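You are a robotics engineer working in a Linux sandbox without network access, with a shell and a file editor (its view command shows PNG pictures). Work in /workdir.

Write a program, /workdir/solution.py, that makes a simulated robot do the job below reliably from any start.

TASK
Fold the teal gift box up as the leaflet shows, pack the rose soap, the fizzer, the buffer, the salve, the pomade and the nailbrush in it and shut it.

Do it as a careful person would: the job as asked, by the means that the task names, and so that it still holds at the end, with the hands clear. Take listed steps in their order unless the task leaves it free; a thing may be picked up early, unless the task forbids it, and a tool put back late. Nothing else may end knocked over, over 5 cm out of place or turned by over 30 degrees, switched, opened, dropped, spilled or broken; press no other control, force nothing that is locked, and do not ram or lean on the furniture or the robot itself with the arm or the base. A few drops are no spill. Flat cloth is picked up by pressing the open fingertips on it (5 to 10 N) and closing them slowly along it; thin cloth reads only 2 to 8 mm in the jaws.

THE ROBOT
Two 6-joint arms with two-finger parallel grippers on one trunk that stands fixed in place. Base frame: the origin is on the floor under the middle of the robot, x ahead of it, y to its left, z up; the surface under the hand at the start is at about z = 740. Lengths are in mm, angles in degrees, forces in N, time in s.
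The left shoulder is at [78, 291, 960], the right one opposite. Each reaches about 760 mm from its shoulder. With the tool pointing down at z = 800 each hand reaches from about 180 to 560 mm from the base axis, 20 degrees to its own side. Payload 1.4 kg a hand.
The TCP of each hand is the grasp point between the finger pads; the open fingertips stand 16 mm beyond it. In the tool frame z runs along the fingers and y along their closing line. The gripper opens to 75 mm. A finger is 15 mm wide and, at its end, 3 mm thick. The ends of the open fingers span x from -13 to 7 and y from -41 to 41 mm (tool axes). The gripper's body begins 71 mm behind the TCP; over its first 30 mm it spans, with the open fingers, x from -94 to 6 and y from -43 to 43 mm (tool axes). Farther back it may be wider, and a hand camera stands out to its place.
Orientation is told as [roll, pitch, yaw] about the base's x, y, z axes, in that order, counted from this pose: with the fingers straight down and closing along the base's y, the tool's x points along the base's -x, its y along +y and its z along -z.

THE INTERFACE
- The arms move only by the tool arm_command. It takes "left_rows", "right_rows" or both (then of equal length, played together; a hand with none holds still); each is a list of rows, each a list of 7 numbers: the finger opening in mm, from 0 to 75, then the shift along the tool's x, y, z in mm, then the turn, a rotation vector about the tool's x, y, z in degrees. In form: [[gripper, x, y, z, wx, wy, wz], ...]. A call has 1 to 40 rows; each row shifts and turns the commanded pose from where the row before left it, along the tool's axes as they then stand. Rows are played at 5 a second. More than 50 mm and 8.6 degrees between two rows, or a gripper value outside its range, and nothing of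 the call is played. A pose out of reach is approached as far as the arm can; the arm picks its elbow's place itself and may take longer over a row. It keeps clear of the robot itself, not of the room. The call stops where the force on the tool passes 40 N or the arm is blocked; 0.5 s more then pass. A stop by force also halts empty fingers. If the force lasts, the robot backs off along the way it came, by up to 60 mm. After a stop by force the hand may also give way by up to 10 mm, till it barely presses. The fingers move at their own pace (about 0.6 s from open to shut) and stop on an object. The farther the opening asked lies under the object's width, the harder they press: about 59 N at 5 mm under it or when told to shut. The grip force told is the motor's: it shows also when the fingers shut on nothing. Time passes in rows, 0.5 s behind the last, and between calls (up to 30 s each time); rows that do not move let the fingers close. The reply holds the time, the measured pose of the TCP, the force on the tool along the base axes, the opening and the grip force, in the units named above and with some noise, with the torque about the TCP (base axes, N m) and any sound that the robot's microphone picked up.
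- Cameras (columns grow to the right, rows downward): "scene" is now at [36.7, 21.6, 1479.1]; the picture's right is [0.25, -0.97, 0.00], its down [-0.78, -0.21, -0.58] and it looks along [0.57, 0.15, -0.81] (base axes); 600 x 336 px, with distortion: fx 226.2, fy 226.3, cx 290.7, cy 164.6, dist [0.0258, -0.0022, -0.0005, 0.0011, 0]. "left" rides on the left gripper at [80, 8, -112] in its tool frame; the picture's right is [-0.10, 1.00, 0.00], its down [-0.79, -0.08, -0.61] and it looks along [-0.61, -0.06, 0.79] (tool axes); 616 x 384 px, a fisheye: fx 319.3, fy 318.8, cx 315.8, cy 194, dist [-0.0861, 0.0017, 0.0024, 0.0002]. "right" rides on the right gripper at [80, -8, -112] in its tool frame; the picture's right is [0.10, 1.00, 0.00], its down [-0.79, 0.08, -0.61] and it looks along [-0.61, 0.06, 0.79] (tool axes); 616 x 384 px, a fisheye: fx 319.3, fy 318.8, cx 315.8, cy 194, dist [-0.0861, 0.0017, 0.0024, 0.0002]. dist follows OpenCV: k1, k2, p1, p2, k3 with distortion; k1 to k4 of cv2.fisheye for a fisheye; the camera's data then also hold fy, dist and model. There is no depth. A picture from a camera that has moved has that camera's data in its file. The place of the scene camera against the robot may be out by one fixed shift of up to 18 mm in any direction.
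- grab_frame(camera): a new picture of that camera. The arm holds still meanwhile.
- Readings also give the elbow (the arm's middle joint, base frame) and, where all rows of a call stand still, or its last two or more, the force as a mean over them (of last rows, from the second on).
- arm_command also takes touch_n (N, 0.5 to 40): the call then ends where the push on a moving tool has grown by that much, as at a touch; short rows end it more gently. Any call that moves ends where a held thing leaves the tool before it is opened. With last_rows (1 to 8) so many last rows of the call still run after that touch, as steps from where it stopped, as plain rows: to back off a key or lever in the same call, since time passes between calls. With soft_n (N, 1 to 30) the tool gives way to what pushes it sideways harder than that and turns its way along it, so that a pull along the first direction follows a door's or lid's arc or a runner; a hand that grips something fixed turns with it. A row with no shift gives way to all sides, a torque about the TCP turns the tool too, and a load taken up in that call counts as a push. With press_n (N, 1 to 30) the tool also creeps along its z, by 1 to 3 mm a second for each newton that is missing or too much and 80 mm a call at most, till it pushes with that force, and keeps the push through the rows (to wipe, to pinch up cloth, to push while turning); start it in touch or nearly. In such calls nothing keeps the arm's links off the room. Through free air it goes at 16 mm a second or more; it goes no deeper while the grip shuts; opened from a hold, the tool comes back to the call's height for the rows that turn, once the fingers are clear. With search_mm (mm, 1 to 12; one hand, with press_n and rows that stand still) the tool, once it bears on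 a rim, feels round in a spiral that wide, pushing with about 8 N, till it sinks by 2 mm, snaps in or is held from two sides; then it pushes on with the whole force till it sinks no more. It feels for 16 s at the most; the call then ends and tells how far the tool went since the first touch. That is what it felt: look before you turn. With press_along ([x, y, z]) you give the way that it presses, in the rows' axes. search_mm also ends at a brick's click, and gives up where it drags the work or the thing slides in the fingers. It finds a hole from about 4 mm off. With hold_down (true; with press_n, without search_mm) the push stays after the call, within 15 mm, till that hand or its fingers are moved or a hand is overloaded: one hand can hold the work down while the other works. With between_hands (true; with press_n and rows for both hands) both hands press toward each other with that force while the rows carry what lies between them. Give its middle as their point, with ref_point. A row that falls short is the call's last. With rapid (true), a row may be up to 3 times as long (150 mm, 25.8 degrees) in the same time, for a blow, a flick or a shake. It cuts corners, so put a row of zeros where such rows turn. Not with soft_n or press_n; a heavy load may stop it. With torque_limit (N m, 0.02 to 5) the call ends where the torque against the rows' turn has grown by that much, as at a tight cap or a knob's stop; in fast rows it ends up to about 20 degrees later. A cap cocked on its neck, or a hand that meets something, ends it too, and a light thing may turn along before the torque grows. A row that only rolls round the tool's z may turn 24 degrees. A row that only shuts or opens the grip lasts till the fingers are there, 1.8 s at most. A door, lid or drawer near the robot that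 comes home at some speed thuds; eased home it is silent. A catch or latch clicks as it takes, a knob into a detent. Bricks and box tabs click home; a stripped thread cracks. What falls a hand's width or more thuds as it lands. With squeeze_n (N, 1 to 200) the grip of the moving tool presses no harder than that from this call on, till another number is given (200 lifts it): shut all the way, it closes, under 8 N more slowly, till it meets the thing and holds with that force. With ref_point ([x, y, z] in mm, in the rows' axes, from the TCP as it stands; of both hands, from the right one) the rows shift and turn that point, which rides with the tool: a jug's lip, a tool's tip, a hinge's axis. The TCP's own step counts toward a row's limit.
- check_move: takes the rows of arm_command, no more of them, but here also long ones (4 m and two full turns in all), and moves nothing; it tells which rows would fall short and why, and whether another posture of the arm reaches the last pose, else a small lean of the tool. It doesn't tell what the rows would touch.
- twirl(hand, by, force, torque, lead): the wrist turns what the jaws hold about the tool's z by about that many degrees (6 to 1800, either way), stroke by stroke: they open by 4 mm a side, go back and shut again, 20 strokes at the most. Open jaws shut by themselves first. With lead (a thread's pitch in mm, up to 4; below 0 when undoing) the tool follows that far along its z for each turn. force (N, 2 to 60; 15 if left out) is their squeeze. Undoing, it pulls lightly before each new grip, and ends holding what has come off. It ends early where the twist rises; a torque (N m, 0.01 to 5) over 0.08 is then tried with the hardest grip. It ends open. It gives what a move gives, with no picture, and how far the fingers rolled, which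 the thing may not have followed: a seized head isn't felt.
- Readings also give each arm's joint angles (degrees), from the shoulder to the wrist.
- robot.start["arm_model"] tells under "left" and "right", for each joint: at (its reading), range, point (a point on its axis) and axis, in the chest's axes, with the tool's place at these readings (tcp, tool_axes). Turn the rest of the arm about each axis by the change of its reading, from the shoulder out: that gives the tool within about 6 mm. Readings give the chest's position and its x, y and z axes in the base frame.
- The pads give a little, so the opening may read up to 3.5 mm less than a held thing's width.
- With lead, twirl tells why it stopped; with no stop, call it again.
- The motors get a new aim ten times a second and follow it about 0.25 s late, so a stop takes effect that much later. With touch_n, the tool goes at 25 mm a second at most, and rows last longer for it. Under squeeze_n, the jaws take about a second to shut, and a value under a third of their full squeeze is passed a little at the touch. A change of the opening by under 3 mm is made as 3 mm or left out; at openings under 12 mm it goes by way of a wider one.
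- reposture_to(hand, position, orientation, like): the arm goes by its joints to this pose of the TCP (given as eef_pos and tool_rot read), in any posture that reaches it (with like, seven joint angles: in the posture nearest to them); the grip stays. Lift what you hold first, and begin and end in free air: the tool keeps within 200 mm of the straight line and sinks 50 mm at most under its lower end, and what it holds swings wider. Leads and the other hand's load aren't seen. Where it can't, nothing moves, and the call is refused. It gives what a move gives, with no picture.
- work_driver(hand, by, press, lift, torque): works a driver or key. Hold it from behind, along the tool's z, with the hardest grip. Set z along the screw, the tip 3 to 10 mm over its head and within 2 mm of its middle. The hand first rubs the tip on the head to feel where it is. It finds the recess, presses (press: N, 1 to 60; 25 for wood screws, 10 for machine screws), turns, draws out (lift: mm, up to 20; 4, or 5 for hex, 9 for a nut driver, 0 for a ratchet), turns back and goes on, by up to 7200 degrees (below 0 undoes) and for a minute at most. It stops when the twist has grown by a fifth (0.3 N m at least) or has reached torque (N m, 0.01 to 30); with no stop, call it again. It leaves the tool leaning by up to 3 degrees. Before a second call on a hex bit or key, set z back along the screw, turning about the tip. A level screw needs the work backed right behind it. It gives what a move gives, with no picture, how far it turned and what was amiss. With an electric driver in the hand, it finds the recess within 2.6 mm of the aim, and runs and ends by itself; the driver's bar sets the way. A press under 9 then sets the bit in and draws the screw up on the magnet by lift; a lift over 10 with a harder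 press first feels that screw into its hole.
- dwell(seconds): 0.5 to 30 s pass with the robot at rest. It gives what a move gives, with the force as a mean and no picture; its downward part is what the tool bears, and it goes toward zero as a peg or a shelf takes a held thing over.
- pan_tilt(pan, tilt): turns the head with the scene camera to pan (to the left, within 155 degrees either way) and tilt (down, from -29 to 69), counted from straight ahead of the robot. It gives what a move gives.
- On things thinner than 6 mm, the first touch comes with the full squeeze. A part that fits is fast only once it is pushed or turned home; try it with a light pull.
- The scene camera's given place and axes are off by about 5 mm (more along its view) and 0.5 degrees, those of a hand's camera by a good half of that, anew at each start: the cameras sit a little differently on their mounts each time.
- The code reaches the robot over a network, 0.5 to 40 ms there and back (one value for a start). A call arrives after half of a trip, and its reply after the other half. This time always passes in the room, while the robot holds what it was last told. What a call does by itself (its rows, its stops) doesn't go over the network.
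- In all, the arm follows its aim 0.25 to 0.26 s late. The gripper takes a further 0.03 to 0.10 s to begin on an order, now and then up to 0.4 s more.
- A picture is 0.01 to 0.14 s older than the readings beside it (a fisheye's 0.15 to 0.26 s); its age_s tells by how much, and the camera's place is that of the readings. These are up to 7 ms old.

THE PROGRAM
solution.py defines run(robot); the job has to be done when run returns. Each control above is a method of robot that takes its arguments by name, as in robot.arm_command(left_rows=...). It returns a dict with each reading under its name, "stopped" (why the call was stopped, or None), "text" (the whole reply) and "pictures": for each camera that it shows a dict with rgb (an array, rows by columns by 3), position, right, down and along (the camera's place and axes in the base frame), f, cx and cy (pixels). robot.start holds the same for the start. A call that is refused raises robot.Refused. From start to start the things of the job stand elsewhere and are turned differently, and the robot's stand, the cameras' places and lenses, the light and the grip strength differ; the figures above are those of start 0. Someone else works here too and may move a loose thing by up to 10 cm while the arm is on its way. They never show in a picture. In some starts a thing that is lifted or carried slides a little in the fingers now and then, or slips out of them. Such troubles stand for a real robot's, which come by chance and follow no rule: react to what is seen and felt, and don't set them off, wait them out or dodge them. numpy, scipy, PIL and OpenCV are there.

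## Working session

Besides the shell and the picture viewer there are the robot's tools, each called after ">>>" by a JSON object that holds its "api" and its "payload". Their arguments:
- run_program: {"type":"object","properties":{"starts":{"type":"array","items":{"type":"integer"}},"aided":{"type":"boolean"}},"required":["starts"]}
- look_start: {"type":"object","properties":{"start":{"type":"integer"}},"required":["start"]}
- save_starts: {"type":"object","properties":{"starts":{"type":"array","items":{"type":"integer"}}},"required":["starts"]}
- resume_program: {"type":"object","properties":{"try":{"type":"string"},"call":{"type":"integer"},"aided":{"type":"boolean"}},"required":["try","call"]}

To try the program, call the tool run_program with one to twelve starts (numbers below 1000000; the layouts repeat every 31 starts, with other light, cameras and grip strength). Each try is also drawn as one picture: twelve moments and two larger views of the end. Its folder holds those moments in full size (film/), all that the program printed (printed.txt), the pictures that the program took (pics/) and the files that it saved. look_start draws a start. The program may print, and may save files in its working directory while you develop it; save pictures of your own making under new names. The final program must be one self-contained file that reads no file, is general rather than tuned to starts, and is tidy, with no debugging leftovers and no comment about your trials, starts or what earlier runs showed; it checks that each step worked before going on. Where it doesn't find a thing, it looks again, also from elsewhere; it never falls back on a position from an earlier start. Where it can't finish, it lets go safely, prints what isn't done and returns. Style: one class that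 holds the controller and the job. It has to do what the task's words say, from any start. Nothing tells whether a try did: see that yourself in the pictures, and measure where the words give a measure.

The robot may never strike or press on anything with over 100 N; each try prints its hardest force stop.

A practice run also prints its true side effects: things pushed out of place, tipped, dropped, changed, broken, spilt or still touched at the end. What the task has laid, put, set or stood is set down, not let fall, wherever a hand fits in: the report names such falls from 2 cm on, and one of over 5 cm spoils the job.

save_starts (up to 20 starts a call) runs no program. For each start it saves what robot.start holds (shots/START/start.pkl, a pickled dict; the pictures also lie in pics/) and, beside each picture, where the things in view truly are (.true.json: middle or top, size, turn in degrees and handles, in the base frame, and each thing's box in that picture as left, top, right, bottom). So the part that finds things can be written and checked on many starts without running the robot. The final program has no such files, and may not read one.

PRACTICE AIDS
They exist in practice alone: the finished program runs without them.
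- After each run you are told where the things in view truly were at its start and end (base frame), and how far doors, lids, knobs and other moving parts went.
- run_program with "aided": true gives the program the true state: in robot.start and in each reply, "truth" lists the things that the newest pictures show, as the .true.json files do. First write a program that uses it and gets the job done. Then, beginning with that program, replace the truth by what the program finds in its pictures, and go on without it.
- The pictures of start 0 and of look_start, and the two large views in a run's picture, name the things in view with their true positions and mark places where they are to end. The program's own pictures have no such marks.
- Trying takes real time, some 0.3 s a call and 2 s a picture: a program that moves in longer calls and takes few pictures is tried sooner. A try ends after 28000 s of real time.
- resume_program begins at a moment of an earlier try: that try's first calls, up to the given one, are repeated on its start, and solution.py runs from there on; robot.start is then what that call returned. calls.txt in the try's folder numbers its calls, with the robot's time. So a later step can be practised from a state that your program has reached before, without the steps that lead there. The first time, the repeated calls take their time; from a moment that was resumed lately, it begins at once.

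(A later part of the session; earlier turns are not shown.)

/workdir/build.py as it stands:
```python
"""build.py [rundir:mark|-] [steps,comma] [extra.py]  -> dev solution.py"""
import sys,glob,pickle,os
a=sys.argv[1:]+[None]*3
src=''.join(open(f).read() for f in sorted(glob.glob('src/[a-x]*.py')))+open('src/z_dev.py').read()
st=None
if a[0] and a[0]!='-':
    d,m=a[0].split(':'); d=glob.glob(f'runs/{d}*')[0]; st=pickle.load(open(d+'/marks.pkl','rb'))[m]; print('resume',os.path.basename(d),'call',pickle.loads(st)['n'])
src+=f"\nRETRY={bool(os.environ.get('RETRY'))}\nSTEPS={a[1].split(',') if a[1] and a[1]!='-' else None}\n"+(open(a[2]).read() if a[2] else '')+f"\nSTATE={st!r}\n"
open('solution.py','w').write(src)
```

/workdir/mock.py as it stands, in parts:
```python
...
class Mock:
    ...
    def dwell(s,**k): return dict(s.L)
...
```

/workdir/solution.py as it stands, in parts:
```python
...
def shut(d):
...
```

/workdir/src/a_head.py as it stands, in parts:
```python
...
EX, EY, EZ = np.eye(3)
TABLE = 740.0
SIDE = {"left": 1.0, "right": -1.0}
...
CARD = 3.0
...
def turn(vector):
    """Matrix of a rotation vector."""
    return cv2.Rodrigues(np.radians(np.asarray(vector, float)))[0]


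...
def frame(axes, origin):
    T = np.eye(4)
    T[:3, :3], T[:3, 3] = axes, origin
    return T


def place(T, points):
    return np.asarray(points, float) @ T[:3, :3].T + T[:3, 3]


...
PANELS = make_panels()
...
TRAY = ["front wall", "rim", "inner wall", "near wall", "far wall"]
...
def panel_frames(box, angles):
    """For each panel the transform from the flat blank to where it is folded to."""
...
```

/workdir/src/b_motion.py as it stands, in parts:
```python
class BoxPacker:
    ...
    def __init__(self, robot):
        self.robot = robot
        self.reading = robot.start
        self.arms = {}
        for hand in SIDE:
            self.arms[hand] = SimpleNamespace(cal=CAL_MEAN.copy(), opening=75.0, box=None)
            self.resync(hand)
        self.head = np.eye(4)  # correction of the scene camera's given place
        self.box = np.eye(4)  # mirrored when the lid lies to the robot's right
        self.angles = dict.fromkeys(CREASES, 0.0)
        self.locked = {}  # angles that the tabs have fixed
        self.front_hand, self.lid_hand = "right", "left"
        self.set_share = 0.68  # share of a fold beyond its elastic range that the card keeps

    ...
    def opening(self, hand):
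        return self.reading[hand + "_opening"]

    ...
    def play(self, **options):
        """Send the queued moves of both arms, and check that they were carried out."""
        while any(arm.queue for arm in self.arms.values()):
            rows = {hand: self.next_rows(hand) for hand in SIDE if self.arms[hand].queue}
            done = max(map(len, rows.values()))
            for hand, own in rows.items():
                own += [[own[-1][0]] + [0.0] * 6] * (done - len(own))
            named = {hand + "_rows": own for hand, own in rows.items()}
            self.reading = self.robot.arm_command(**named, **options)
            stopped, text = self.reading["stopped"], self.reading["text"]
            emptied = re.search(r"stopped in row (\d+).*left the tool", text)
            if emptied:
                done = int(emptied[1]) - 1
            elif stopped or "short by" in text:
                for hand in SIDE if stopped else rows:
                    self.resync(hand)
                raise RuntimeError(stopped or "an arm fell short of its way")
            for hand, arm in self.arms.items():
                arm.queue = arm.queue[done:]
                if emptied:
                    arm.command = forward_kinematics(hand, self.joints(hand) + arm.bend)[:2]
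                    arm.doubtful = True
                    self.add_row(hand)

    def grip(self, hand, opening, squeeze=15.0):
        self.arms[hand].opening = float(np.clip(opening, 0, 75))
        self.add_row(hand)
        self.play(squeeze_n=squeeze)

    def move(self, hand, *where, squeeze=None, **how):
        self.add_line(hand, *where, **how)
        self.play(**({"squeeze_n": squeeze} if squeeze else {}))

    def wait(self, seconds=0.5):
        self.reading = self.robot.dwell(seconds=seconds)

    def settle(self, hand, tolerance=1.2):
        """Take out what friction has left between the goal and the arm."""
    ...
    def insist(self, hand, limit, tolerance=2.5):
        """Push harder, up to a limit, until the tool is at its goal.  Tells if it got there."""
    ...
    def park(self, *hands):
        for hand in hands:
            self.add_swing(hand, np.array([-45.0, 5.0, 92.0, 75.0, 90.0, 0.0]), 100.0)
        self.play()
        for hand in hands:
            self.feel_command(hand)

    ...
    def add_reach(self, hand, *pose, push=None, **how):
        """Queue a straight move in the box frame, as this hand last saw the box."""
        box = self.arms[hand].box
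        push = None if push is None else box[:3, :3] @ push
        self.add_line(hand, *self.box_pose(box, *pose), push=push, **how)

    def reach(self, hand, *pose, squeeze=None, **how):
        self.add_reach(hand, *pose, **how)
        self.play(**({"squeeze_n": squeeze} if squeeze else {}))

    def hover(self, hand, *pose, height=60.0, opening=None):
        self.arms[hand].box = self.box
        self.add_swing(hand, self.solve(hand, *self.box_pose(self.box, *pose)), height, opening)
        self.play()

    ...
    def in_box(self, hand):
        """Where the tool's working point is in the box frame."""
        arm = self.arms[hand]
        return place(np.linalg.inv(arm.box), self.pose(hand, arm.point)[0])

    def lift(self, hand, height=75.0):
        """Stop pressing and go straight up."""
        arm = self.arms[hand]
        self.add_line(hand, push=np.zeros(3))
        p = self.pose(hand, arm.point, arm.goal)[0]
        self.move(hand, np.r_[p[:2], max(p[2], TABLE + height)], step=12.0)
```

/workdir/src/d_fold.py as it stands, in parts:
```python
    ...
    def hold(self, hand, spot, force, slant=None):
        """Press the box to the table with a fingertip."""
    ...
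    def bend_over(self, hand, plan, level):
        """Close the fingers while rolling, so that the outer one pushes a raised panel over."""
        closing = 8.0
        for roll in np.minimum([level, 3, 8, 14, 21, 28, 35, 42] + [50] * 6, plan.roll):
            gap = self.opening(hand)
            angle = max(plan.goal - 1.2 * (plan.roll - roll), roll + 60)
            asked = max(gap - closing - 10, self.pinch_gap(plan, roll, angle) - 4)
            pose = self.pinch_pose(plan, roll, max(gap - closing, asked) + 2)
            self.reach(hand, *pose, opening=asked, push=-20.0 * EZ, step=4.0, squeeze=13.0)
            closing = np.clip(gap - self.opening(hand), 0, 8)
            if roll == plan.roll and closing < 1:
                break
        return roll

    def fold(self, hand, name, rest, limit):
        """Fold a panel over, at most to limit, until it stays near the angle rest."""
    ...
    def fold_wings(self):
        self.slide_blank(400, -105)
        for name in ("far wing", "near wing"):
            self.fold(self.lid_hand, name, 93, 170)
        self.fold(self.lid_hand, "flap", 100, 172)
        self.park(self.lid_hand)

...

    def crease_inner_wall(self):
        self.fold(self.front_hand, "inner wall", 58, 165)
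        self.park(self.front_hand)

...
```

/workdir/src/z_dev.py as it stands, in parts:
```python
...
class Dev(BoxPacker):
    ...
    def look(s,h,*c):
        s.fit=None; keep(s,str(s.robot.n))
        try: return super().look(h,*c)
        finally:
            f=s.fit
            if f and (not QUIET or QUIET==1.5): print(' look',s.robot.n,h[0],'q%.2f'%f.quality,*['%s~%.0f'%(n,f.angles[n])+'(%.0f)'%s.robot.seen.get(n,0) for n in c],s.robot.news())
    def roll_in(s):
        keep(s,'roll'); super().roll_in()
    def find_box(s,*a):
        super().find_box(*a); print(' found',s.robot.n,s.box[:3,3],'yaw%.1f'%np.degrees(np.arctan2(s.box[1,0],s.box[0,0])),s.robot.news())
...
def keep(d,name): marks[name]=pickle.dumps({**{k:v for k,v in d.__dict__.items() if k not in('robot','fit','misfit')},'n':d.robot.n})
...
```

```bash
cd /workdir
python3 - <<'E'
s=open('src/d_fold.py').read()
a=s.index("    def crease_inner_wall")
s=s[:a]
s=s.replace('''        self.fold(self.lid_hand, "flap", 100, 172)''','''        self.fold(self.lid_hand, "flap", 50, 105)''')
s=s.replace('''            angle = max(plan.goal - 1.2 * (plan.roll - roll), roll + 60)
''','''            angle = plan.goal if roll == plan.roll else min(plan.goal, roll + 78)
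''')
open('src/d_fold.py','w').write(s)
open('src/e_tray.py','w').write('''    # -------------------------------------------------- front wall, back wall, lid

    @staticmethod
    def rolled(y, z, roll, gap=0.0):
        """A fingertip on the box's midline, rolled toward the lid.

        With a positive gap the finger nearer the lid is meant, with a negative one the other.
        """
        R = turn(roll * EX)
        return np.array([0.0, y, z]), R @ -EZ, -EX, R @ EY * gap / 2

    def outside(self, name, distance, clear=0.0, **angles):
        """The y and z of a point on a panel's outer face, some distance from its crease."""
        angles = {key.replace("_", " "): angle for key, angle in angles.items()}
        T, panel = panel_frames(np.eye(4), {**self.angles, **angles})[name], PANELS[name]
        return place(T, panel.crease + distance * panel.outward - (CARD / 2 + clear) * EZ)[1:]

    def crease_inner_wall(self):
        self.fold(self.front_hand, "inner wall", 58, 165)
        self.park(self.front_hand)

    def raise_front_wall(self):
        """Lift the front wall by its crease until a finger fits under it, then push it up."""
        hand = self.front_hand

        def pose(angle, distance, roll=40, height=0):
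            y, z = self.outside("front wall", distance, front_wall=angle)
            return self.rolled(y, z + height, roll, -75)

        self.hold(self.lid_hand, (-15, 30), 20.0, self.rolled(0, 0, -18)[1:3])
        self.hover(hand, *pose(0, 90, height=60), opening=75.0)
        self.look(hand, "inner wall")
        self.add_reach(hand, *pose(0, 90, height=25), step=10.0)
        self.reach(hand, *pose(0, 70, height=7), step=10.0)
        self.reach(hand, *pose(0, 66, height=2), push=-3 * EZ, step=1.5)
        self.reach(hand, *pose(0, 50, height=2), push=4 * EY - EZ, step=3.0)
        for angle in range(10, 61, 10):
            self.add_reach(hand, *pose(angle, 52), push=turn(-angle * EX) @ [0, 2, 3], step=4.0)
        self.play()
        self.add_reach(hand, *pose(30, 75), push=0 * EZ, step=6.0)
        self.reach(hand, *pose(8, 62, 50), step=6.0)
        for angle, roll in ((12, 50), (30, 50), (45, 50), (60, 48), (75, 45), (90, 42)):
            push = turn(-angle * EX) @ EZ * (2 + angle / 30)
            self.add_reach(hand, *pose(angle, 38, roll), push=push, step=4.0)
        self.play()
        self.insist(hand, 12.0)

    def roll_in(self):
        """Press the inner wall down over the ears, which draws the sides in, and pinch it flat."""
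        hand = self.front_hand
        for roll, gap in ((58, 75), (58, 55), (44, 48)):
            self.add_reach(hand, *self.rolled(-83, 40, roll, -gap), opening=gap, step=4.0)
        self.play(squeeze_n=20.0)
        for z, roll, gap, force in ((66, 34, 47, 3), (60, 24, 46, 7), (57, 12, 50, 10)):
            pose = self.rolled(-45, z, roll, gap)
            self.add_reach(hand, *pose, opening=gap, push=-force * EZ, step=3.0)
        for force in range(11, 34, 2):
            pose = self.rolled(-45, 60 - force, 0, 55)
            self.reach(hand, *pose, opening=55.0, push=-force * EZ, step=3.0)
            if self.in_box(hand)[2] < 22:
                break
        else:
            raise RuntimeError("the inner wall does not go down")
        self.reach(hand, *self.rolled(-47, 11, 0, 55), push=-EZ, step=6.0)
        for gap in (48, 42, 36):
            self.add_reach(hand, *self.rolled(-47, 11, 0, gap), opening=gap, step=3.0)
        for gap in (30, 24, 18, 13, 9):
            self.reach(hand, *self.rolled(-83, 10, 0, -gap), opening=gap - 4, step=2.0, squeeze=35.0)
        self.grip(hand, 0.0, 45.0)
        self.wait()
        if not 6 < self.opening(hand) < 11.5:
            raise RuntimeError("the inner wall does not lie flat")

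    def lock_tabs(self):
        """Press on the rim while the pinch keeps the tabs over their slots, until they click."""
        hand, presser = self.front_hand, self.lid_hand
        slant = turn(-22 * EX) @ turn(-5 * EY) @ -EZ, turn(240 * EZ) @ EX
        self.lift(presser, 90)
        self.add_reach(presser, [-50, 20, 90], *slant)
        self.reach(presser, [-64, -76, 78], *slant)
        self.reach(presser, [-64, -77, 63], *slant, step=6.0)
        self.settle(presser)
        self.reach(presser, [-64, -77, 56], *slant, push=-5 * EZ, step=1.5)
        self.clicks = 0
        for force in (15, 20, 24, 27, 30, 33, 33):
            self.grip(hand, 13.0)
            self.grip(hand, 0.0, 8.0)
            self.reach(presser, [-64, -77, 54], *slant, push=-force * EZ, step=3.0)
            self.wait()
            if self.clicks >= 2:
                break
        else:
            raise RuntimeError("the tabs do not click home")
        self.locked = dict.fromkeys(TRAY, 89.5)
        self.angles.update(self.locked)
        self.move(presser, push=0 * EZ)
        self.reach(presser, [-60, -20, 110], *slant)
        self.grip(hand, 40.0)
        self.park(presser)
        self.lift(hand, 85)

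    def take_tray(self, x, y):
        """Take the tray by its front wall and slide it to a place, square to the robot."""
        hand, arm, mirror = self.front_hand, self.arms[self.front_hand], SIDE[self.lid_hand]
        self.hover(hand, *self.rolled(-78, 85, 0), opening=45.0)
        self.look(hand)
        self.reach(hand, *self.rolled(-78, 18, 0), step=8.0)
        self.settle(hand, 2.0)
        self.grip(hand, 0.0, 25.0)
        goal = frame(np.diag([1.0, mirror, 1.0]), [x, y * mirror, TABLE])
        arm.box, self.box = goal @ np.linalg.inv(self.box) @ arm.box, goal
        self.reach(hand, *self.rolled(-78, 18, 0), step=6.0)
        self.look(hand)

    def tuck_back_ears(self):
        """Push the back ears right in: while they stick out they jam the back wall."""
        hand = self.lid_hand
        self.move(self.front_hand, push=-15 * EZ)
        for name, way in (("far back ear", 1), ("near back ear", -1)):
            slant = np.array([0.25 + 0.25 * way, -0.3, -1]), -EX
            self.hover(hand, [48 * way, 118, 80], *slant, opening=0.0)
            self.look(hand, name)
            if self.angles[name] < 86:
                self.add_reach(hand, [48 * way, 118, 28], *slant, step=8.0)
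                self.add_reach(hand, [48 * way, 80, 28], *slant, step=6.0)
                self.add_reach(hand, [58 * way, 48, 28], *slant, step=6.0)
                self.reach(hand, [85 * way, 30, 28], *slant, push=3 * way * EX, step=4.0)
                self.add_reach(hand, [55 * way, 50, 28], *slant, push=0 * EX, step=8.0)
                self.lift(hand, 85)
                self.look(hand, name)
            if self.angles[name] < 84:
                raise RuntimeError(f"the {name} does not stay in")
        self.move(self.front_hand, push=0 * EZ)

    def raise_back_wall(self):
        """Tilt the tray to get a finger under the lid, and push the back wall up with it."""
        holder, hand = self.front_hand, self.lid_hand
        self.take_tray(390, -80)
        self.tuck_back_ears()
        self.hover(hand, *self.rolled(325, 75, -60), opening=0.0)
        self.look(hand)
        self.reach(holder, *self.rolled(-85, 19, 22), step=5.0)
        self.add_reach(hand, *self.rolled(310, 33, -60), step=10.0)
        self.reach(hand, *self.rolled(240, 33, -60), step=10.0)
        self.add_reach(hand, *self.rolled(236, 72, -60), step=5.0)
        self.reach(holder, *self.rolled(-78, 18, 0), step=5.0)
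        self.move(holder, push=-12 * EZ)
        for back, lid, distance, roll, force in (
            (35, 12, 120, -60, 1),
            (48, 13, 100, -65, 1),
            (60, 8, 50, -65, 2),
            (70, 3, 10, -62, 3),
            (90, 0, 10, -58, 4),
        ):
            pose = self.rolled(*self.outside("lid", distance, 3, back_wall=back, lid=lid), roll)
            self.reach(hand, *pose, push=turn(back * EX) @ EZ * force, step=6.0)
        for distance, clear in ((20, 3), (135, 15)):
            pose = self.rolled(*self.outside("lid", distance, clear, back_wall=53, lid=0), -66)
            self.reach(hand, *pose, push=0 * EZ, step=8.0)
        self.move(holder, push=0 * EZ)
        self.grip(holder, 40.0)
        self.lift(holder, 90)
        self.angles.update({"back wall": 54.0, "lid": 0.0})
        self.look(holder, "back wall")
        if self.angles["back wall"] < 35:
            raise RuntimeError("the back wall does not stay up")

    def shut_lid(self):
        """Bring the lid over, push its flap in behind the front wall and press it down.

        The flap is left springy, because it is its pressure on the wall that keeps the lid shut.
        """
        front, hand = self.front_hand, self.lid_hand

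        def push_lid(back, lid, distance, roll, gap, force):
            y, z = self.outside("lid", distance, 1, back_wall=back, lid=lid)
            push = turn((back + lid) * EX) @ EZ * force
            self.add_reach(hand, *self.rolled(y, z, roll, -gap), opening=gap, push=push, step=5.0)

        def push_flap(lid, flap, clear, force):
            y, z = self.outside("flap", 24, clear, back_wall=90, lid=lid, flap=flap)
            self.add_reach(front, *self.rolled(y, z, 55), push=force * EY, step=4.0)

        self.hover(front, *self.rolled(-85, 85, 42, -6), opening=0.0)
        self.look(front, "back wall")
        self.reach(front, *self.rolled(-79, 60, 42, -6), step=8.0)
        self.settle(front)
        self.reach(front, *self.rolled(-79, 52, 42, -6), push=-5 * EZ, step=1.5)
        self.reach(front, *self.rolled(-79, 52, 42, -6), push=4 * EY - 20 * EZ, step=4.0)
        for stage in (
            (54, 0, 135, -68, 0, 0),
            (72, 5, 132, -64, 0, 1),
            (90, 15, 126, -58, 0, 1),
            (91, 32, 120, -48, 0, 1),
            (91, 48, 110, -40, 0, 1.5),
        ):
            push_lid(*stage)
            self.play()
        self.move(front, push=0 * EZ)
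        self.add_reach(front, *self.rolled(-125, 75, 55), step=8.0)
        self.reach(front, *self.rolled(-125, 100, 55))
        for stage in ((91, 54, 85, -38, 20, 2), (91, 60, 60, -36, 40, 3), (90, 67, 43, -35, 52, 4)):
            push_lid(*stage)
            self.play()
        self.angles.update({"back wall": 90.0, "lid": 66.0})
        self.look(front, "lid")
        lid = self.angles["lid"]
        for stage in ((lid, 50, 12, 0), (lid, 65, 3, 1), (lid, 85, 3, 3), (68, 103, 3, 5)):
            push_flap(*stage)
            self.play()
        push_flap(79, 103, 3, 5)
        push_lid(90, 79, 43, -28, 52, 6)
        self.play()
        self.reach(front, *self.rolled(-125, 95, 55), push=0 * EY, step=6.0)
        self.look(front, "lid", "flap")
        push_lid(90, 91, 43, -18, 52, 12)
        self.play()
        self.lift(hand, 110)
        self.wait(3)
        self.look(front, "lid", "flap")
        self.wait(30)
        self.look(front, "lid", "flap")

    def steps(self):
        return [self.calibrate, self.fold_side_walls, self.fold_ears, self.crease_inner_wall, self.raise_front_wall, self.roll_in, self.lock_tabs, self.fold_wings, self.raise_back_wall, self.shut_lid]
''')
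s=open('src/b_motion.py').read()
s=s.replace('''            stopped, text = self.reading["stopped"], self.reading["text"]
''','''            stopped, text = self.reading["stopped"], self.reading["text"]
            self.clicks += text.count("click")
''')
s=s.replace('''        self.reading = self.robot.dwell(seconds=seconds)
''','''        self.reading = self.robot.dwell(seconds=seconds)
        self.clicks += self.reading["text"].count("click")
''')
s=s.replace('''        self.locked = {}''','''        self.clicks = 0
        self.locked = {}''')
open('src/b_motion.py','w').write(s)
s=open('src/z_dev.py').read()
s=s.replace('''    def roll_in(s):
        keep(s,'roll'); super().roll_in()
''','')
open('src/z_dev.py','w').write(s)
E
cat > e2.py <<'E'
def exp(d):
    d.locked=dict.fromkeys(TRAY,89.5); d.angles.update(d.locked); d.look('left','flap'); d.park('left')
E
python3 build.py 059:827 exp,raise_back_wall,shut_lid e2.py && N=40 python3 mock.py | grep -v "{'right box': ([-0-9, a-z']*)}"
```

```text
Traceback (most recent call last):
  File "/workdir/build.py", line 7, in <module>
    d,m=a[0].split(':'); d=glob.glob(f'runs/{d}*')[0]; st=pickle.load(open(d+'/marks.pkl','rb'))[m]; print('resume',os.path.basename(d),'call',pickle.loads(st)['n'])
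                                                          ~~~~~~~~~~~~~~~~~~~~~~~~~~~~~~~~~~~~~~^^^
KeyError: '827'
```

```bash
cd /workdir && wc -l src/*.py && cat src/a_head.py
```

```text
  432 src/a_head.py
  255 src/b_motion.py
  179 src/c_sight.py
  237 src/d_fold.py
  225 src/e_tray.py
   67 src/z_dev.py
 1395 total
"""Fold the teal mailer box, pack the six toiletries in it and shut it.

Lengths are in mm, angles in degrees, forces in N.  The box frame has its origin under
the middle of the box's floor, x away from the robot, y toward the lid and z up.
"""
import re
from functools import partial
from itertools import product
from types import SimpleNamespace

import cv2
import numpy as np
from scipy.optimize import least_squares
from scipy.spatial.transform import Rotation

EX, EY, EZ = np.eye(3)
TABLE = 740.0
SIDE = {"left": 1.0, "right": -1.0}
OTHER = {"left": "right", "right": "left"}

TIP = np.array([0.0, 0.0, 16.0])  # between the fingertips, in tool axes
JOINT_LOW = np.array([-148.0, -88.0, 18.0, -88.0, 2.0, -118.0])
JOINT_HIGH = np.array([148.0, 118.0, 150.0, 88.0, 178.0, 118.0])
JOINT_FRICTION = np.array([0.28, 0.72, 0.55, 0.42, 0.40, 0.45])  # lag it causes
JOINT_STIFFNESS = np.array([80.0, 80.0, 80.0, 10.0, 10.0, 10.0])  # N m / rad
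JOINT_GIVE = np.array([0.02, 0.02, 0.03, 0.55, 0.6, 0.6])  # degrees / N m, unseen by the motors
# Arm calibration: joint offsets, base shift, base tilt, sag, camera turn, camera shift.
CAL_MEAN = np.r_[np.zeros(9), 0.0, -1.3, 0.06, 0.05, 0.4, 0.7, np.zeros(6)]
CAL_SPREAD = np.r_[[3.0] * 6, [15.0] * 3, 0.7, 0.7, 0.05, 0.1, 0.3, 0.5, [0.4] * 3, [4.0] * 3]

DARK = 22.0  # colours cannot be told below this brightness
CARD = 3.0
LOW = 34.0  # a panel raised by less than this does not slide up a finger
ABOVE = 0.0, 75.0, 65.0, 45.0  # roll, opening, height and offset of a pinch held over its crease


def unit(v):
    v = np.asarray(v, float)
    return v / np.linalg.norm(v, axis=-1, keepdims=True)


def cos(a):
    return np.cos(np.radians(a))


def sin(a):
    return np.sin(np.radians(a))


def turn(vector):
    """Matrix of a rotation vector."""
    return cv2.Rodrigues(np.radians(np.asarray(vector, float)))[0]


def turn_vector(matrix):
    return Rotation.from_matrix(matrix).as_rotvec(degrees=True)


def tool_axes(along, camera_side):
    """Tool orientation from the way the fingers point and the side its camera is on."""
    z = unit(along)
    x = unit(camera_side - np.dot(camera_side, z) * z)
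    return np.column_stack([x, np.cross(z, x), z])


def frame(axes, origin):
    T = np.eye(4)
    T[:3, :3], T[:3, 3] = axes, origin
    return T


def place(T, points):
    return np.asarray(points, float) @ T[:3, :3].T + T[:3, 3]


def inverse_kinematics(hand, p, R):
    """Joint angles of the nominal arm for a TCP pose, None if it is too far."""
    s, x, z = SIDE[hand], R[:, 0], R[:, 2]
    wrist = p - 166.2 * z - 44.0 * x - [60.0, 300.0 * s, 960.0]
    azimuth = np.arctan2(wrist[1], wrist[0])
    out = np.array([np.cos(azimuth), np.sin(azimuth), 0.0])
    across = np.array([-out[1], out[0], 0.0])
    pitch = np.arctan2(z @ out, z[2]) % (2 * np.pi)
    r = wrist @ out - 73.9 * np.sin(pitch) - 20.0
    h = wrist[2] - 73.9 * np.cos(pitch)
    bend = (r * r + h * h - 264.0**2 - 252.2**2) / (2 * 264.0 * 252.2)
    if abs(bend) > 1:
        return None
    elbow = np.arccos(bend)
    q2 = np.arctan2(r, h) - np.arctan2(252.2 * np.sin(elbow), 264.0 + 252.2 * bend)
    q3 = elbow + np.radians(13.76)
    lean = np.arcsin(np.clip(z @ across, -1, 1))
    link = out * np.sin(pitch) + EZ * np.cos(pitch)
    x0 = out * np.cos(pitch) - EZ * np.sin(pitch)
    y0 = across * np.cos(lean) - link * np.sin(lean)
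    roll = np.arctan2(x @ y0, x @ x0)
    return np.degrees([-s * azimuth, q2, q3, pitch - q2 - q3, np.pi / 2 + s * lean, -s * roll])


def forward_kinematics(hand, q):
    """TCP, tool axes, joint places and joint axes of the nominal arm."""
    s = SIDE[hand]
    out = np.array([cos(q[0]), -s * sin(q[0]), 0.0])
    across = np.array([-out[1], out[0], 0.0])
    pitch = q[1] + q[2] + q[3]
    upper, fore, link, x0 = (
        out * sin(a) + EZ * cos(a) for a in (q[1], q[1] + q[2] - 13.76, pitch, pitch + 90)
    )
    foot = np.array([60.0, 300.0 * s, 960.0])
    places = np.cumsum([foot, 20.0 * out, 264.0 * upper, 252.2 * fore, 73.9 * link, 0 * out], 0)
    lean = s * (q[4] - 90)
    z = link * cos(lean) + across * sin(lean)
    y0 = across * cos(lean) - link * sin(lean)
    x, y = x0 * cos(q[5]) - s * y0 * sin(q[5]), y0 * cos(q[5]) + s * x0 * sin(q[5])
    axes = np.array([-s * EZ, across, across, across, -s * x0, -s * z])
    return places[4] + 166.2 * z + 44.0 * x, np.column_stack([x, y, z]), places, axes


def joint_errors(hand, q, cal):
    """True minus read joint angles: fixed offsets and the sag under the arm's weight."""
    _, R, places, axes = forward_kinematics(hand, q)
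    middles = np.vstack([(places[1:4] + places[2:5]) / 2, places[4] + R @ [10.0, 0.0, 62.0]])
    weights = np.array([1.3, 0.9, 0.45, 1.15]) * 9.81e-3
    errors = cal[:6].copy()
    for j in range(1, 5):
        lever = weights[j - 1 :] @ (middles[j - 1 :] - places[j])
        errors[j] += cal[10 + j] * (lever[0] * axes[j, 1] - lever[1] * axes[j, 0])
    return errors


def true_pose(hand, q, cal):
    """Calibrated TCP, tool axes and joint places for joint readings."""
    p, R, places, _ = forward_kinematics(hand, q + joint_errors(hand, q, cal))
    tilt = turn([cal[9], cal[10], 0.0])
    T = frame(tilt, places[0] + cal[6:9] - tilt @ places[0])
    return place(T, p), tilt @ R, place(T, places)


def true_joints(hand, p, R, cal):
    """Joint readings that put the real TCP at a pose, None if it is too far."""
    tilt = turn([cal[9], cal[10], 0.0])
    foot = np.array([60.0, 300.0 * SIDE[hand], 960.0])
    q = inverse_kinematics(hand, tilt.T @ (p - foot - cal[6:9]) + foot, tilt.T @ R)
    return None if q is None else q - joint_errors(hand, q - cal[:6], cal)


def joint_margin(q):
    return -99.0 if q is None else min((q - JOINT_LOW).min(), (JOINT_HIGH - q).min())


def arm_spheres(hand, q, cal, opening):
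    """Rows of x, y, z, radius that cover fingers, gripper, camera and arm."""
    s = SIDE[hand]
    spheres = []
    for back in (3, 10, 18, 27, 38, 52, 70):
        radius = 2.5 + 0.15 * back
        for x in np.linspace(9 - radius, radius - 5 - 0.69 * back, 2 if back < 15 else 4):
            y = opening / 2 + radius - 1
            spheres += [(x, y, 16 - back, radius), (x, -y, 16 - back, radius)]
    spheres += [(x, y, -86, 17) for x in (-79, -56, -32, -9) for y in (-28, 0, 28)]
    spheres += [(-44, 0, z, 32) for z in (-112, -138, -164)]
    spheres += [(x, 8 * s, -127, 9) for x in range(0, 72, 12)] + [(88, 8 * s, -122, 22)]
    spheres = np.array(spheres, float)
    p, R, places = true_pose(hand, q, cal)
    spheres[:, :3] = spheres[:, :3] @ R.T + p
    motor = s * forward_kinematics(hand, q)[3][4]
    links = [(*(places[4] + 50 * motor), 33), (*((places[3] + places[4]) / 2 + 30 * motor), 30)]
    links += [(*c, 40) for c in np.linspace(places[3], places[2], 8)]
    links += [(*c, 50) for c in np.linspace(places[2], places[1], 6)]
    return np.vstack([spheres, links])


def make_panels():
    """The flat blank: each panel's parent, crease, outward direction, length and outline."""

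    def mirrored(points):
        return [(-x, y) for x, y in points[::-1]]

    def panel(parent, crease, outward, outline):
        outline = np.array(outline, float)
        return SimpleNamespace(
            parent=parent,
            crease=np.array([*crease, CARD / 2]),
            outward=np.array([*outward, 0.0]),
            length=((outline - crease) @ outward).max(),
            outline=outline,
        )

    middle = {
        "floor": (None, 0.0, 1, [(96.5, -81.6), (96.5, 81.6)]),
        "front wall": ("floor", -81.6, -1, [(96.5, -130.7), (96.5, -81.6)]),
        "rim": ("front wall", -130.7, -1, [(94, -137.3), (94, -130.7)]),
        "inner wall": ("rim", -137.3, -1, [(91, -183.3), (94, -137.3)]),
        "back wall": ("floor", 81.6, 1, [(95.5, 81.6), (95.5, 130.6)]),
        "lid": ("back wall", 130.6, 1, [(92, 130.6), (92, 283.7)]),
        "flap": ("lid", 283.7, 1, [(87, 283.7), (75, 324.7)]),
    }
    panels = {
        name: panel(parent, (0, y), (0, way), half + mirrored(half))
        for name, (parent, y, way, half) in middle.items()
    }
    wall = [(96.5, -78), (145.6, -78), (145.6, 78), (96.5, 78)]
    front_ear = [(99, -78), (99, -137.5), (133, -137.5), (144, -119), (144, -78)]
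    back_ear = [(99, 78), (144, 78), (144, 117), (133, 134.5), (99, 134.5)]
    wing = [(92, 137.5), (100, 139.5), (108, 144), (117.5, 154.5), (133, 181), (133, 261)]
    for side, s, shape in (("near", -1, mirrored), ("far", 1, list)):
        name = side + " wall"
        panels[name] = panel("floor", (96.5 * s, 0), (s, 0), shape(wall))
        panels[side + " front ear"] = panel(name, (121 * s, -78), (0, -1), shape(front_ear))
        panels[side + " back ear"] = panel(name, (121 * s, 78), (0, 1), shape(back_ear))
        panels[side + " wing"] = panel("lid", (92 * s, 221), (s, 0), shape(wing + [(92, 276.5)]))
    return panels


PANELS = make_panels()
CREASES = list(PANELS)[1:]
TRAY = ["front wall", "rim", "inner wall", "near wall", "far wall"]
TRAY += ["near front ear", "far front ear"]  # the panels that the tabs lock square


def panel_frames(box, angles):
    """For each panel the transform from the flat blank to where it is folded to."""
    frames = {"floor": box}
    for name in CREASES:
        panel = PANELS[name]
        R = turn(angles[name] * np.array([panel.outward[1], -panel.outward[0], 0.0]))
        frames[name] = frames[panel.parent] @ frame(R, panel.crease - R @ panel.crease)
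    return frames


def make_edges():
    """Points and outward normals along every panel's outline, and the panels' face planes."""
    points, normals, owners, planes = [], [], [], []
    carried = np.zeros((len(PANELS), len(CREASES)))
    for index, (name, panel) in enumerate(PANELS.items()):
        faces = [(0, 0, -1, 0)]
        for a, b in zip(panel.outline, np.roll(panel.outline, -1, 0)):
            length = np.linalg.norm(b - a)
            normal = np.array([b[1] - a[1], a[0] - b[0]]) / length
            faces.append((*normal, 0, -normal @ a))
            for t in np.linspace(3, length - 3, max(1, int(length / 5))):
                x, y = a + (b - a) * t / length
                on_tab = y < -183 and 42 < abs(x) < 80
                if not on_tab:
                    points.append((x, y, CARD / 2))
                    normals.append((*normal, 0))
                    owners.append(index)
        planes.append(faces + [(0, 0, 1, -CARD)] * (9 - len(faces)))
        while name != "floor":
            carried[index, CREASES.index(name)] = 1
            name = PANELS[name].parent
    points, normals, planes = np.array(points), np.array(normals), np.array(planes, float)
    beyond = planes[..., :3] @ (points + 0.5 * normals).T + planes[..., 3:]
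    return SimpleNamespace(
        points=points,
        normals=normals,
        owners=np.array(owners),
        creased=(beyond < 0).all(1).any(0),
        planes=planes,
        carried=carried,
    )


EDGES = make_edges()


def cast(eye, rays, frames):
    """Distance along each ray to each of the panels in frames, infinite for a miss."""
    planes = np.array(
        [EDGES.planes[list(PANELS).index(n)] @ np.linalg.inv(T) for n, T in frames.items()]
    )
    slope = planes[..., :3] @ rays.T
    t = -(planes @ [*eye, 1.0])[..., None] / (slope + 1e-12)
    enter = np.where(slope < 0, t, 0.0).max(1)
    leave = np.where(slope >= 0, t, np.inf).min(1)
    return np.where(enter < leave, enter, np.inf)


def project(view, points):
    """Pixels of points of the room."""
    X = (np.asarray(points, float) - view.eye) @ view.axes
    k = view.distortion
    if view.fisheye:
        r = np.hypot(X[..., 0], X[..., 1]) + 1e-9
        t = np.minimum(np.arctan2(r, X[..., 2]), 1.5)
        flat = X[..., :2] * (t * np.polyval([*k[3::-1], 1], t * t) / r)[..., None]
    else:
        x, y = (X[..., i] / np.maximum(X[..., 2], 1) for i in (0, 1))
        r2 = np.minimum(x * x + y * y, 4)
        gain = np.polyval([k[4], k[1], k[0], 1], r2) + 2 * (k[2] * y + k[3] * x)
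        flat = np.stack([x * gain + k[3] * r2, y * gain + k[2] * r2], -1)
    return flat * view.focal + view.centre


def sight_lines(view, pixels):
    """Unit rays through pixels, in the room's axes."""
    pixels = np.asarray(pixels, float).reshape(-1, 1, 2)
    K = np.diag([*view.focal, 1.0])
    K[:2, 2] = view.centre
    if view.fisheye:
        flat = cv2.fisheye.undistortPoints(pixels, K, view.distortion[:4])
    else:
        flat = cv2.undistortPoints(pixels, K, view.distortion)
    return unit(np.column_stack([flat[:, 0], np.ones(len(flat))])) @ view.axes.T


def at_height(view, rays, z):
    return view.eye + rays * ((z - view.eye[2]) / np.minimum(rays[:, 2], -1e-3))[:, None]


def sample(image, pixels):
    pixels = pixels.astype(np.float32)
    return cv2.remap(image, pixels[..., 0], pixels[..., 1], cv2.INTER_LINEAR, None, 1)


def unhidden(view, rays):
    """Which rays lie in the picture and pass clear of the robot's arms."""
    pixels = project(view, view.eye + 100 * rays)
    inside = ((pixels > 5) & (pixels < np.array(view.rgb.shape[1::-1]) - 6)).all(1)
    offsets = view.arms[:, :3] - view.eye
    distances = np.linalg.norm(offsets, axis=1)
    outside = distances > view.arms[:, 3] + 15
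    widths = (view.arms[outside, 3] + 2) / distances[outside] + 0.01
    hidden = (rays @ unit(offsets[outside]).T > np.sqrt(1 - widths**2)).any(1)
    return inside & ~hidden & (rays @ view.axes[:, 2] > 0.5)


def outline(view, frames):
    """The points where teal should be seen to end, at the background or at a dark cut edge.

    Gives the points, the directions away from the teal, the panels they move with and
    whether the end is a clear one rather than a thin line between two teal faces.
    """
    T = np.array(list(frames.values()))[EDGES.owners]
    middle = np.einsum("nij,nj->ni", T[:, :3, :3], EDGES.points) + T[:, :3, 3]
    shown = unhidden(view, unit(middle - view.eye))
    T, middle, owners = T[shown], middle[shown], EDGES.owners[shown]
    side = np.einsum("nij,nj->ni", T[:, :3, :3], EDGES.normals[shown])
    rays, distances = unit(middle - view.eye), np.linalg.norm(middle - view.eye, axis=1)
    facing = (rays * T[:, :3, 2]).sum(1)
    face = -T[:, :3, 2] * np.sign(facing)[:, None] * CARD / 2
    away = unit(np.cross(np.cross(side, face), rays) + 1e-9)
    away *= np.sign((away * (side - face * ((rays * side).sum(1) < 0)[:, None])).sum(1))[:, None]
    cut = np.maximum(-2 * (away * face).sum(1), 0) / distances
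    inside, *behind = (
        cast(view.eye, unit(middle + face - view.eye) + away * gap[:, None], frames).min(0)
        for gap in (0 * cut - 0.022, cut + 0.003, cut + 0.014)
    )
    seen, wide = np.min(behind, 0) > distances + 10, cut * view.focal[0] > 3.5
    lit = sample(view.rgb, project(view, middle + face - 2 * away)[None])[0].max(1) > DARK
    shaded = (face[:, 2] < 0.1) & (not view.fisheye)
    creased, alone = EDGES.creased[shown], np.isinf(behind).all(0)
    first = seen & lit & ~shaded & np.isfinite(inside) & (alone | ~creased)
    second = seen & (wide | shaded) & np.isfinite(behind).all(0) & ~creased
    face[creased & (cut > 0)] *= -1
    return (
        np.vstack([(middle + face)[first], (middle - face)[second]]),
        np.vstack([away[first], -away[second]]),
        np.r_[owners[first], owners[second]],
        np.r_[(wide | alone)[first], second[second]],
    )


def find_edges(view, points, away, free, reach):
    """Look across each expected edge for the real one.  Gives its pixel and if it was found."""
    pixels = project(view, points)
    across = unit(project(view, points + away) - pixels)
    steps = np.arange(-reach - 3, reach + 3.1, 0.5)
    lines = pixels[:, None] + across[:, None] * steps[:, None]
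    tint, teal = sample(view.rgb, lines) @ [-1.0, 0.5, 0.5], sample(view.teal, lines) > 0.5
    drop = tint[:, 4:-8] - tint[:, 8:-4]
    drop = np.where(free[:, None], drop, abs(drop))
    peak = (drop >= np.roll(drop, 1, 1)) & (drop >= np.roll(drop, -1, 1))
    contrast = np.minimum(drop / (abs(tint[:, :-12]) + 10), 0.6)
    ends = teal[:, :-12] & ~(teal[:, 12:] & free[:, None])
    score = contrast * (ends & peak & (contrast > 0.2))
    best = (score / (1 + (steps[6:-6] / reach) ** 2)).argmax(1)
    rows = np.arange(len(best))
    near = tint[rows[:, None], best[:, None] + np.arange(13)]
    slope = np.diff(near, axis=1) * (near[:, 8] - near[:, 4])[:, None]
    slope = np.maximum(slope - 0.4 * slope.max(1)[:, None], 0) + 1e-9
    offset = steps[best] + slope @ (np.arange(12) * 0.5 + 0.25) / slope.sum(1)
    return pixels + across * offset[:, None], score[rows, best] > 0


def fit_box(view, box, angles, pivot, spread, reaches):
    """Fit the box's pose and crease angles to its edges in one picture.

    spread is how far the guess may be out: three shifts, three turns about pivot, then the
    creases.  reaches are the search distances in pixels, from coarse to fine.
    """
    change = np.zeros(len(spread))
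    fit = SimpleNamespace()
    for reach in (*reaches, None):
        R = turn(change[3:6])
        fit.box = frame(R, pivot + change[:3] - R @ pivot) @ box
        fit.angles = {n: angles[n] + d for n, d in zip(CREASES, change[6:])}
        if reach is None:
            return fit
        frames = panel_frames(fit.box, fit.angles)
        points, away, owners, free = outline(view, frames)
        fit.quality = fit.support = 0.0
        if free.sum() < 25:
            return fit
        pixels, found = find_edges(view, points, away, free, reach)
        found &= free | (reach <= 4)
        if found.sum() < 20:
            return fit
        expected = free.sum()
        points, away, owners, free = points[found], away[found], owners[found], free[found]
        error = (sight_lines(view, pixels[found]) - unit(points - view.eye)) * away
        error = error.sum(1) * view.focal[0]
        gain = away * (view.focal[0] / np.linalg.norm(points - view.eye, axis=1))[:, None]
        J = [*gain.T, *np.radians(np.cross(points - pivot, gain)).T]
        for name, carried in zip(CREASES, EDGES.carried[owners].T):
            T = frames[name]
            arm = points - place(T, PANELS[name].crease)
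            axis = np.cross(T[:3, :3] @ PANELS[name].outward, T[:3, 2])
            J.append(np.radians(np.cross(arm, gain) @ axis) * carried)
        J = np.array(J).T
        step = np.zeros(len(spread))
        for scale in reach * np.array([1.0, 0.5, 0.25, 0.25]):
            weight = np.where(free, 1.0, 0.3) / (1 + ((error - J @ step) / scale) ** 2) ** 2
            fit.information = J.T @ (J * weight[:, None]) * (3 / reach)
            total = fit.information + np.diag(spread**-2.0)
            pull = J.T @ (weight * error) * (3 / reach) - change / spread**2
            step = np.linalg.solve(total, pull)
        change += step
        fit.quality = (free & (abs(error - J @ step) < 1.5)).sum() / expected
        fit.support = (fit.quality - 0.4) * expected
```

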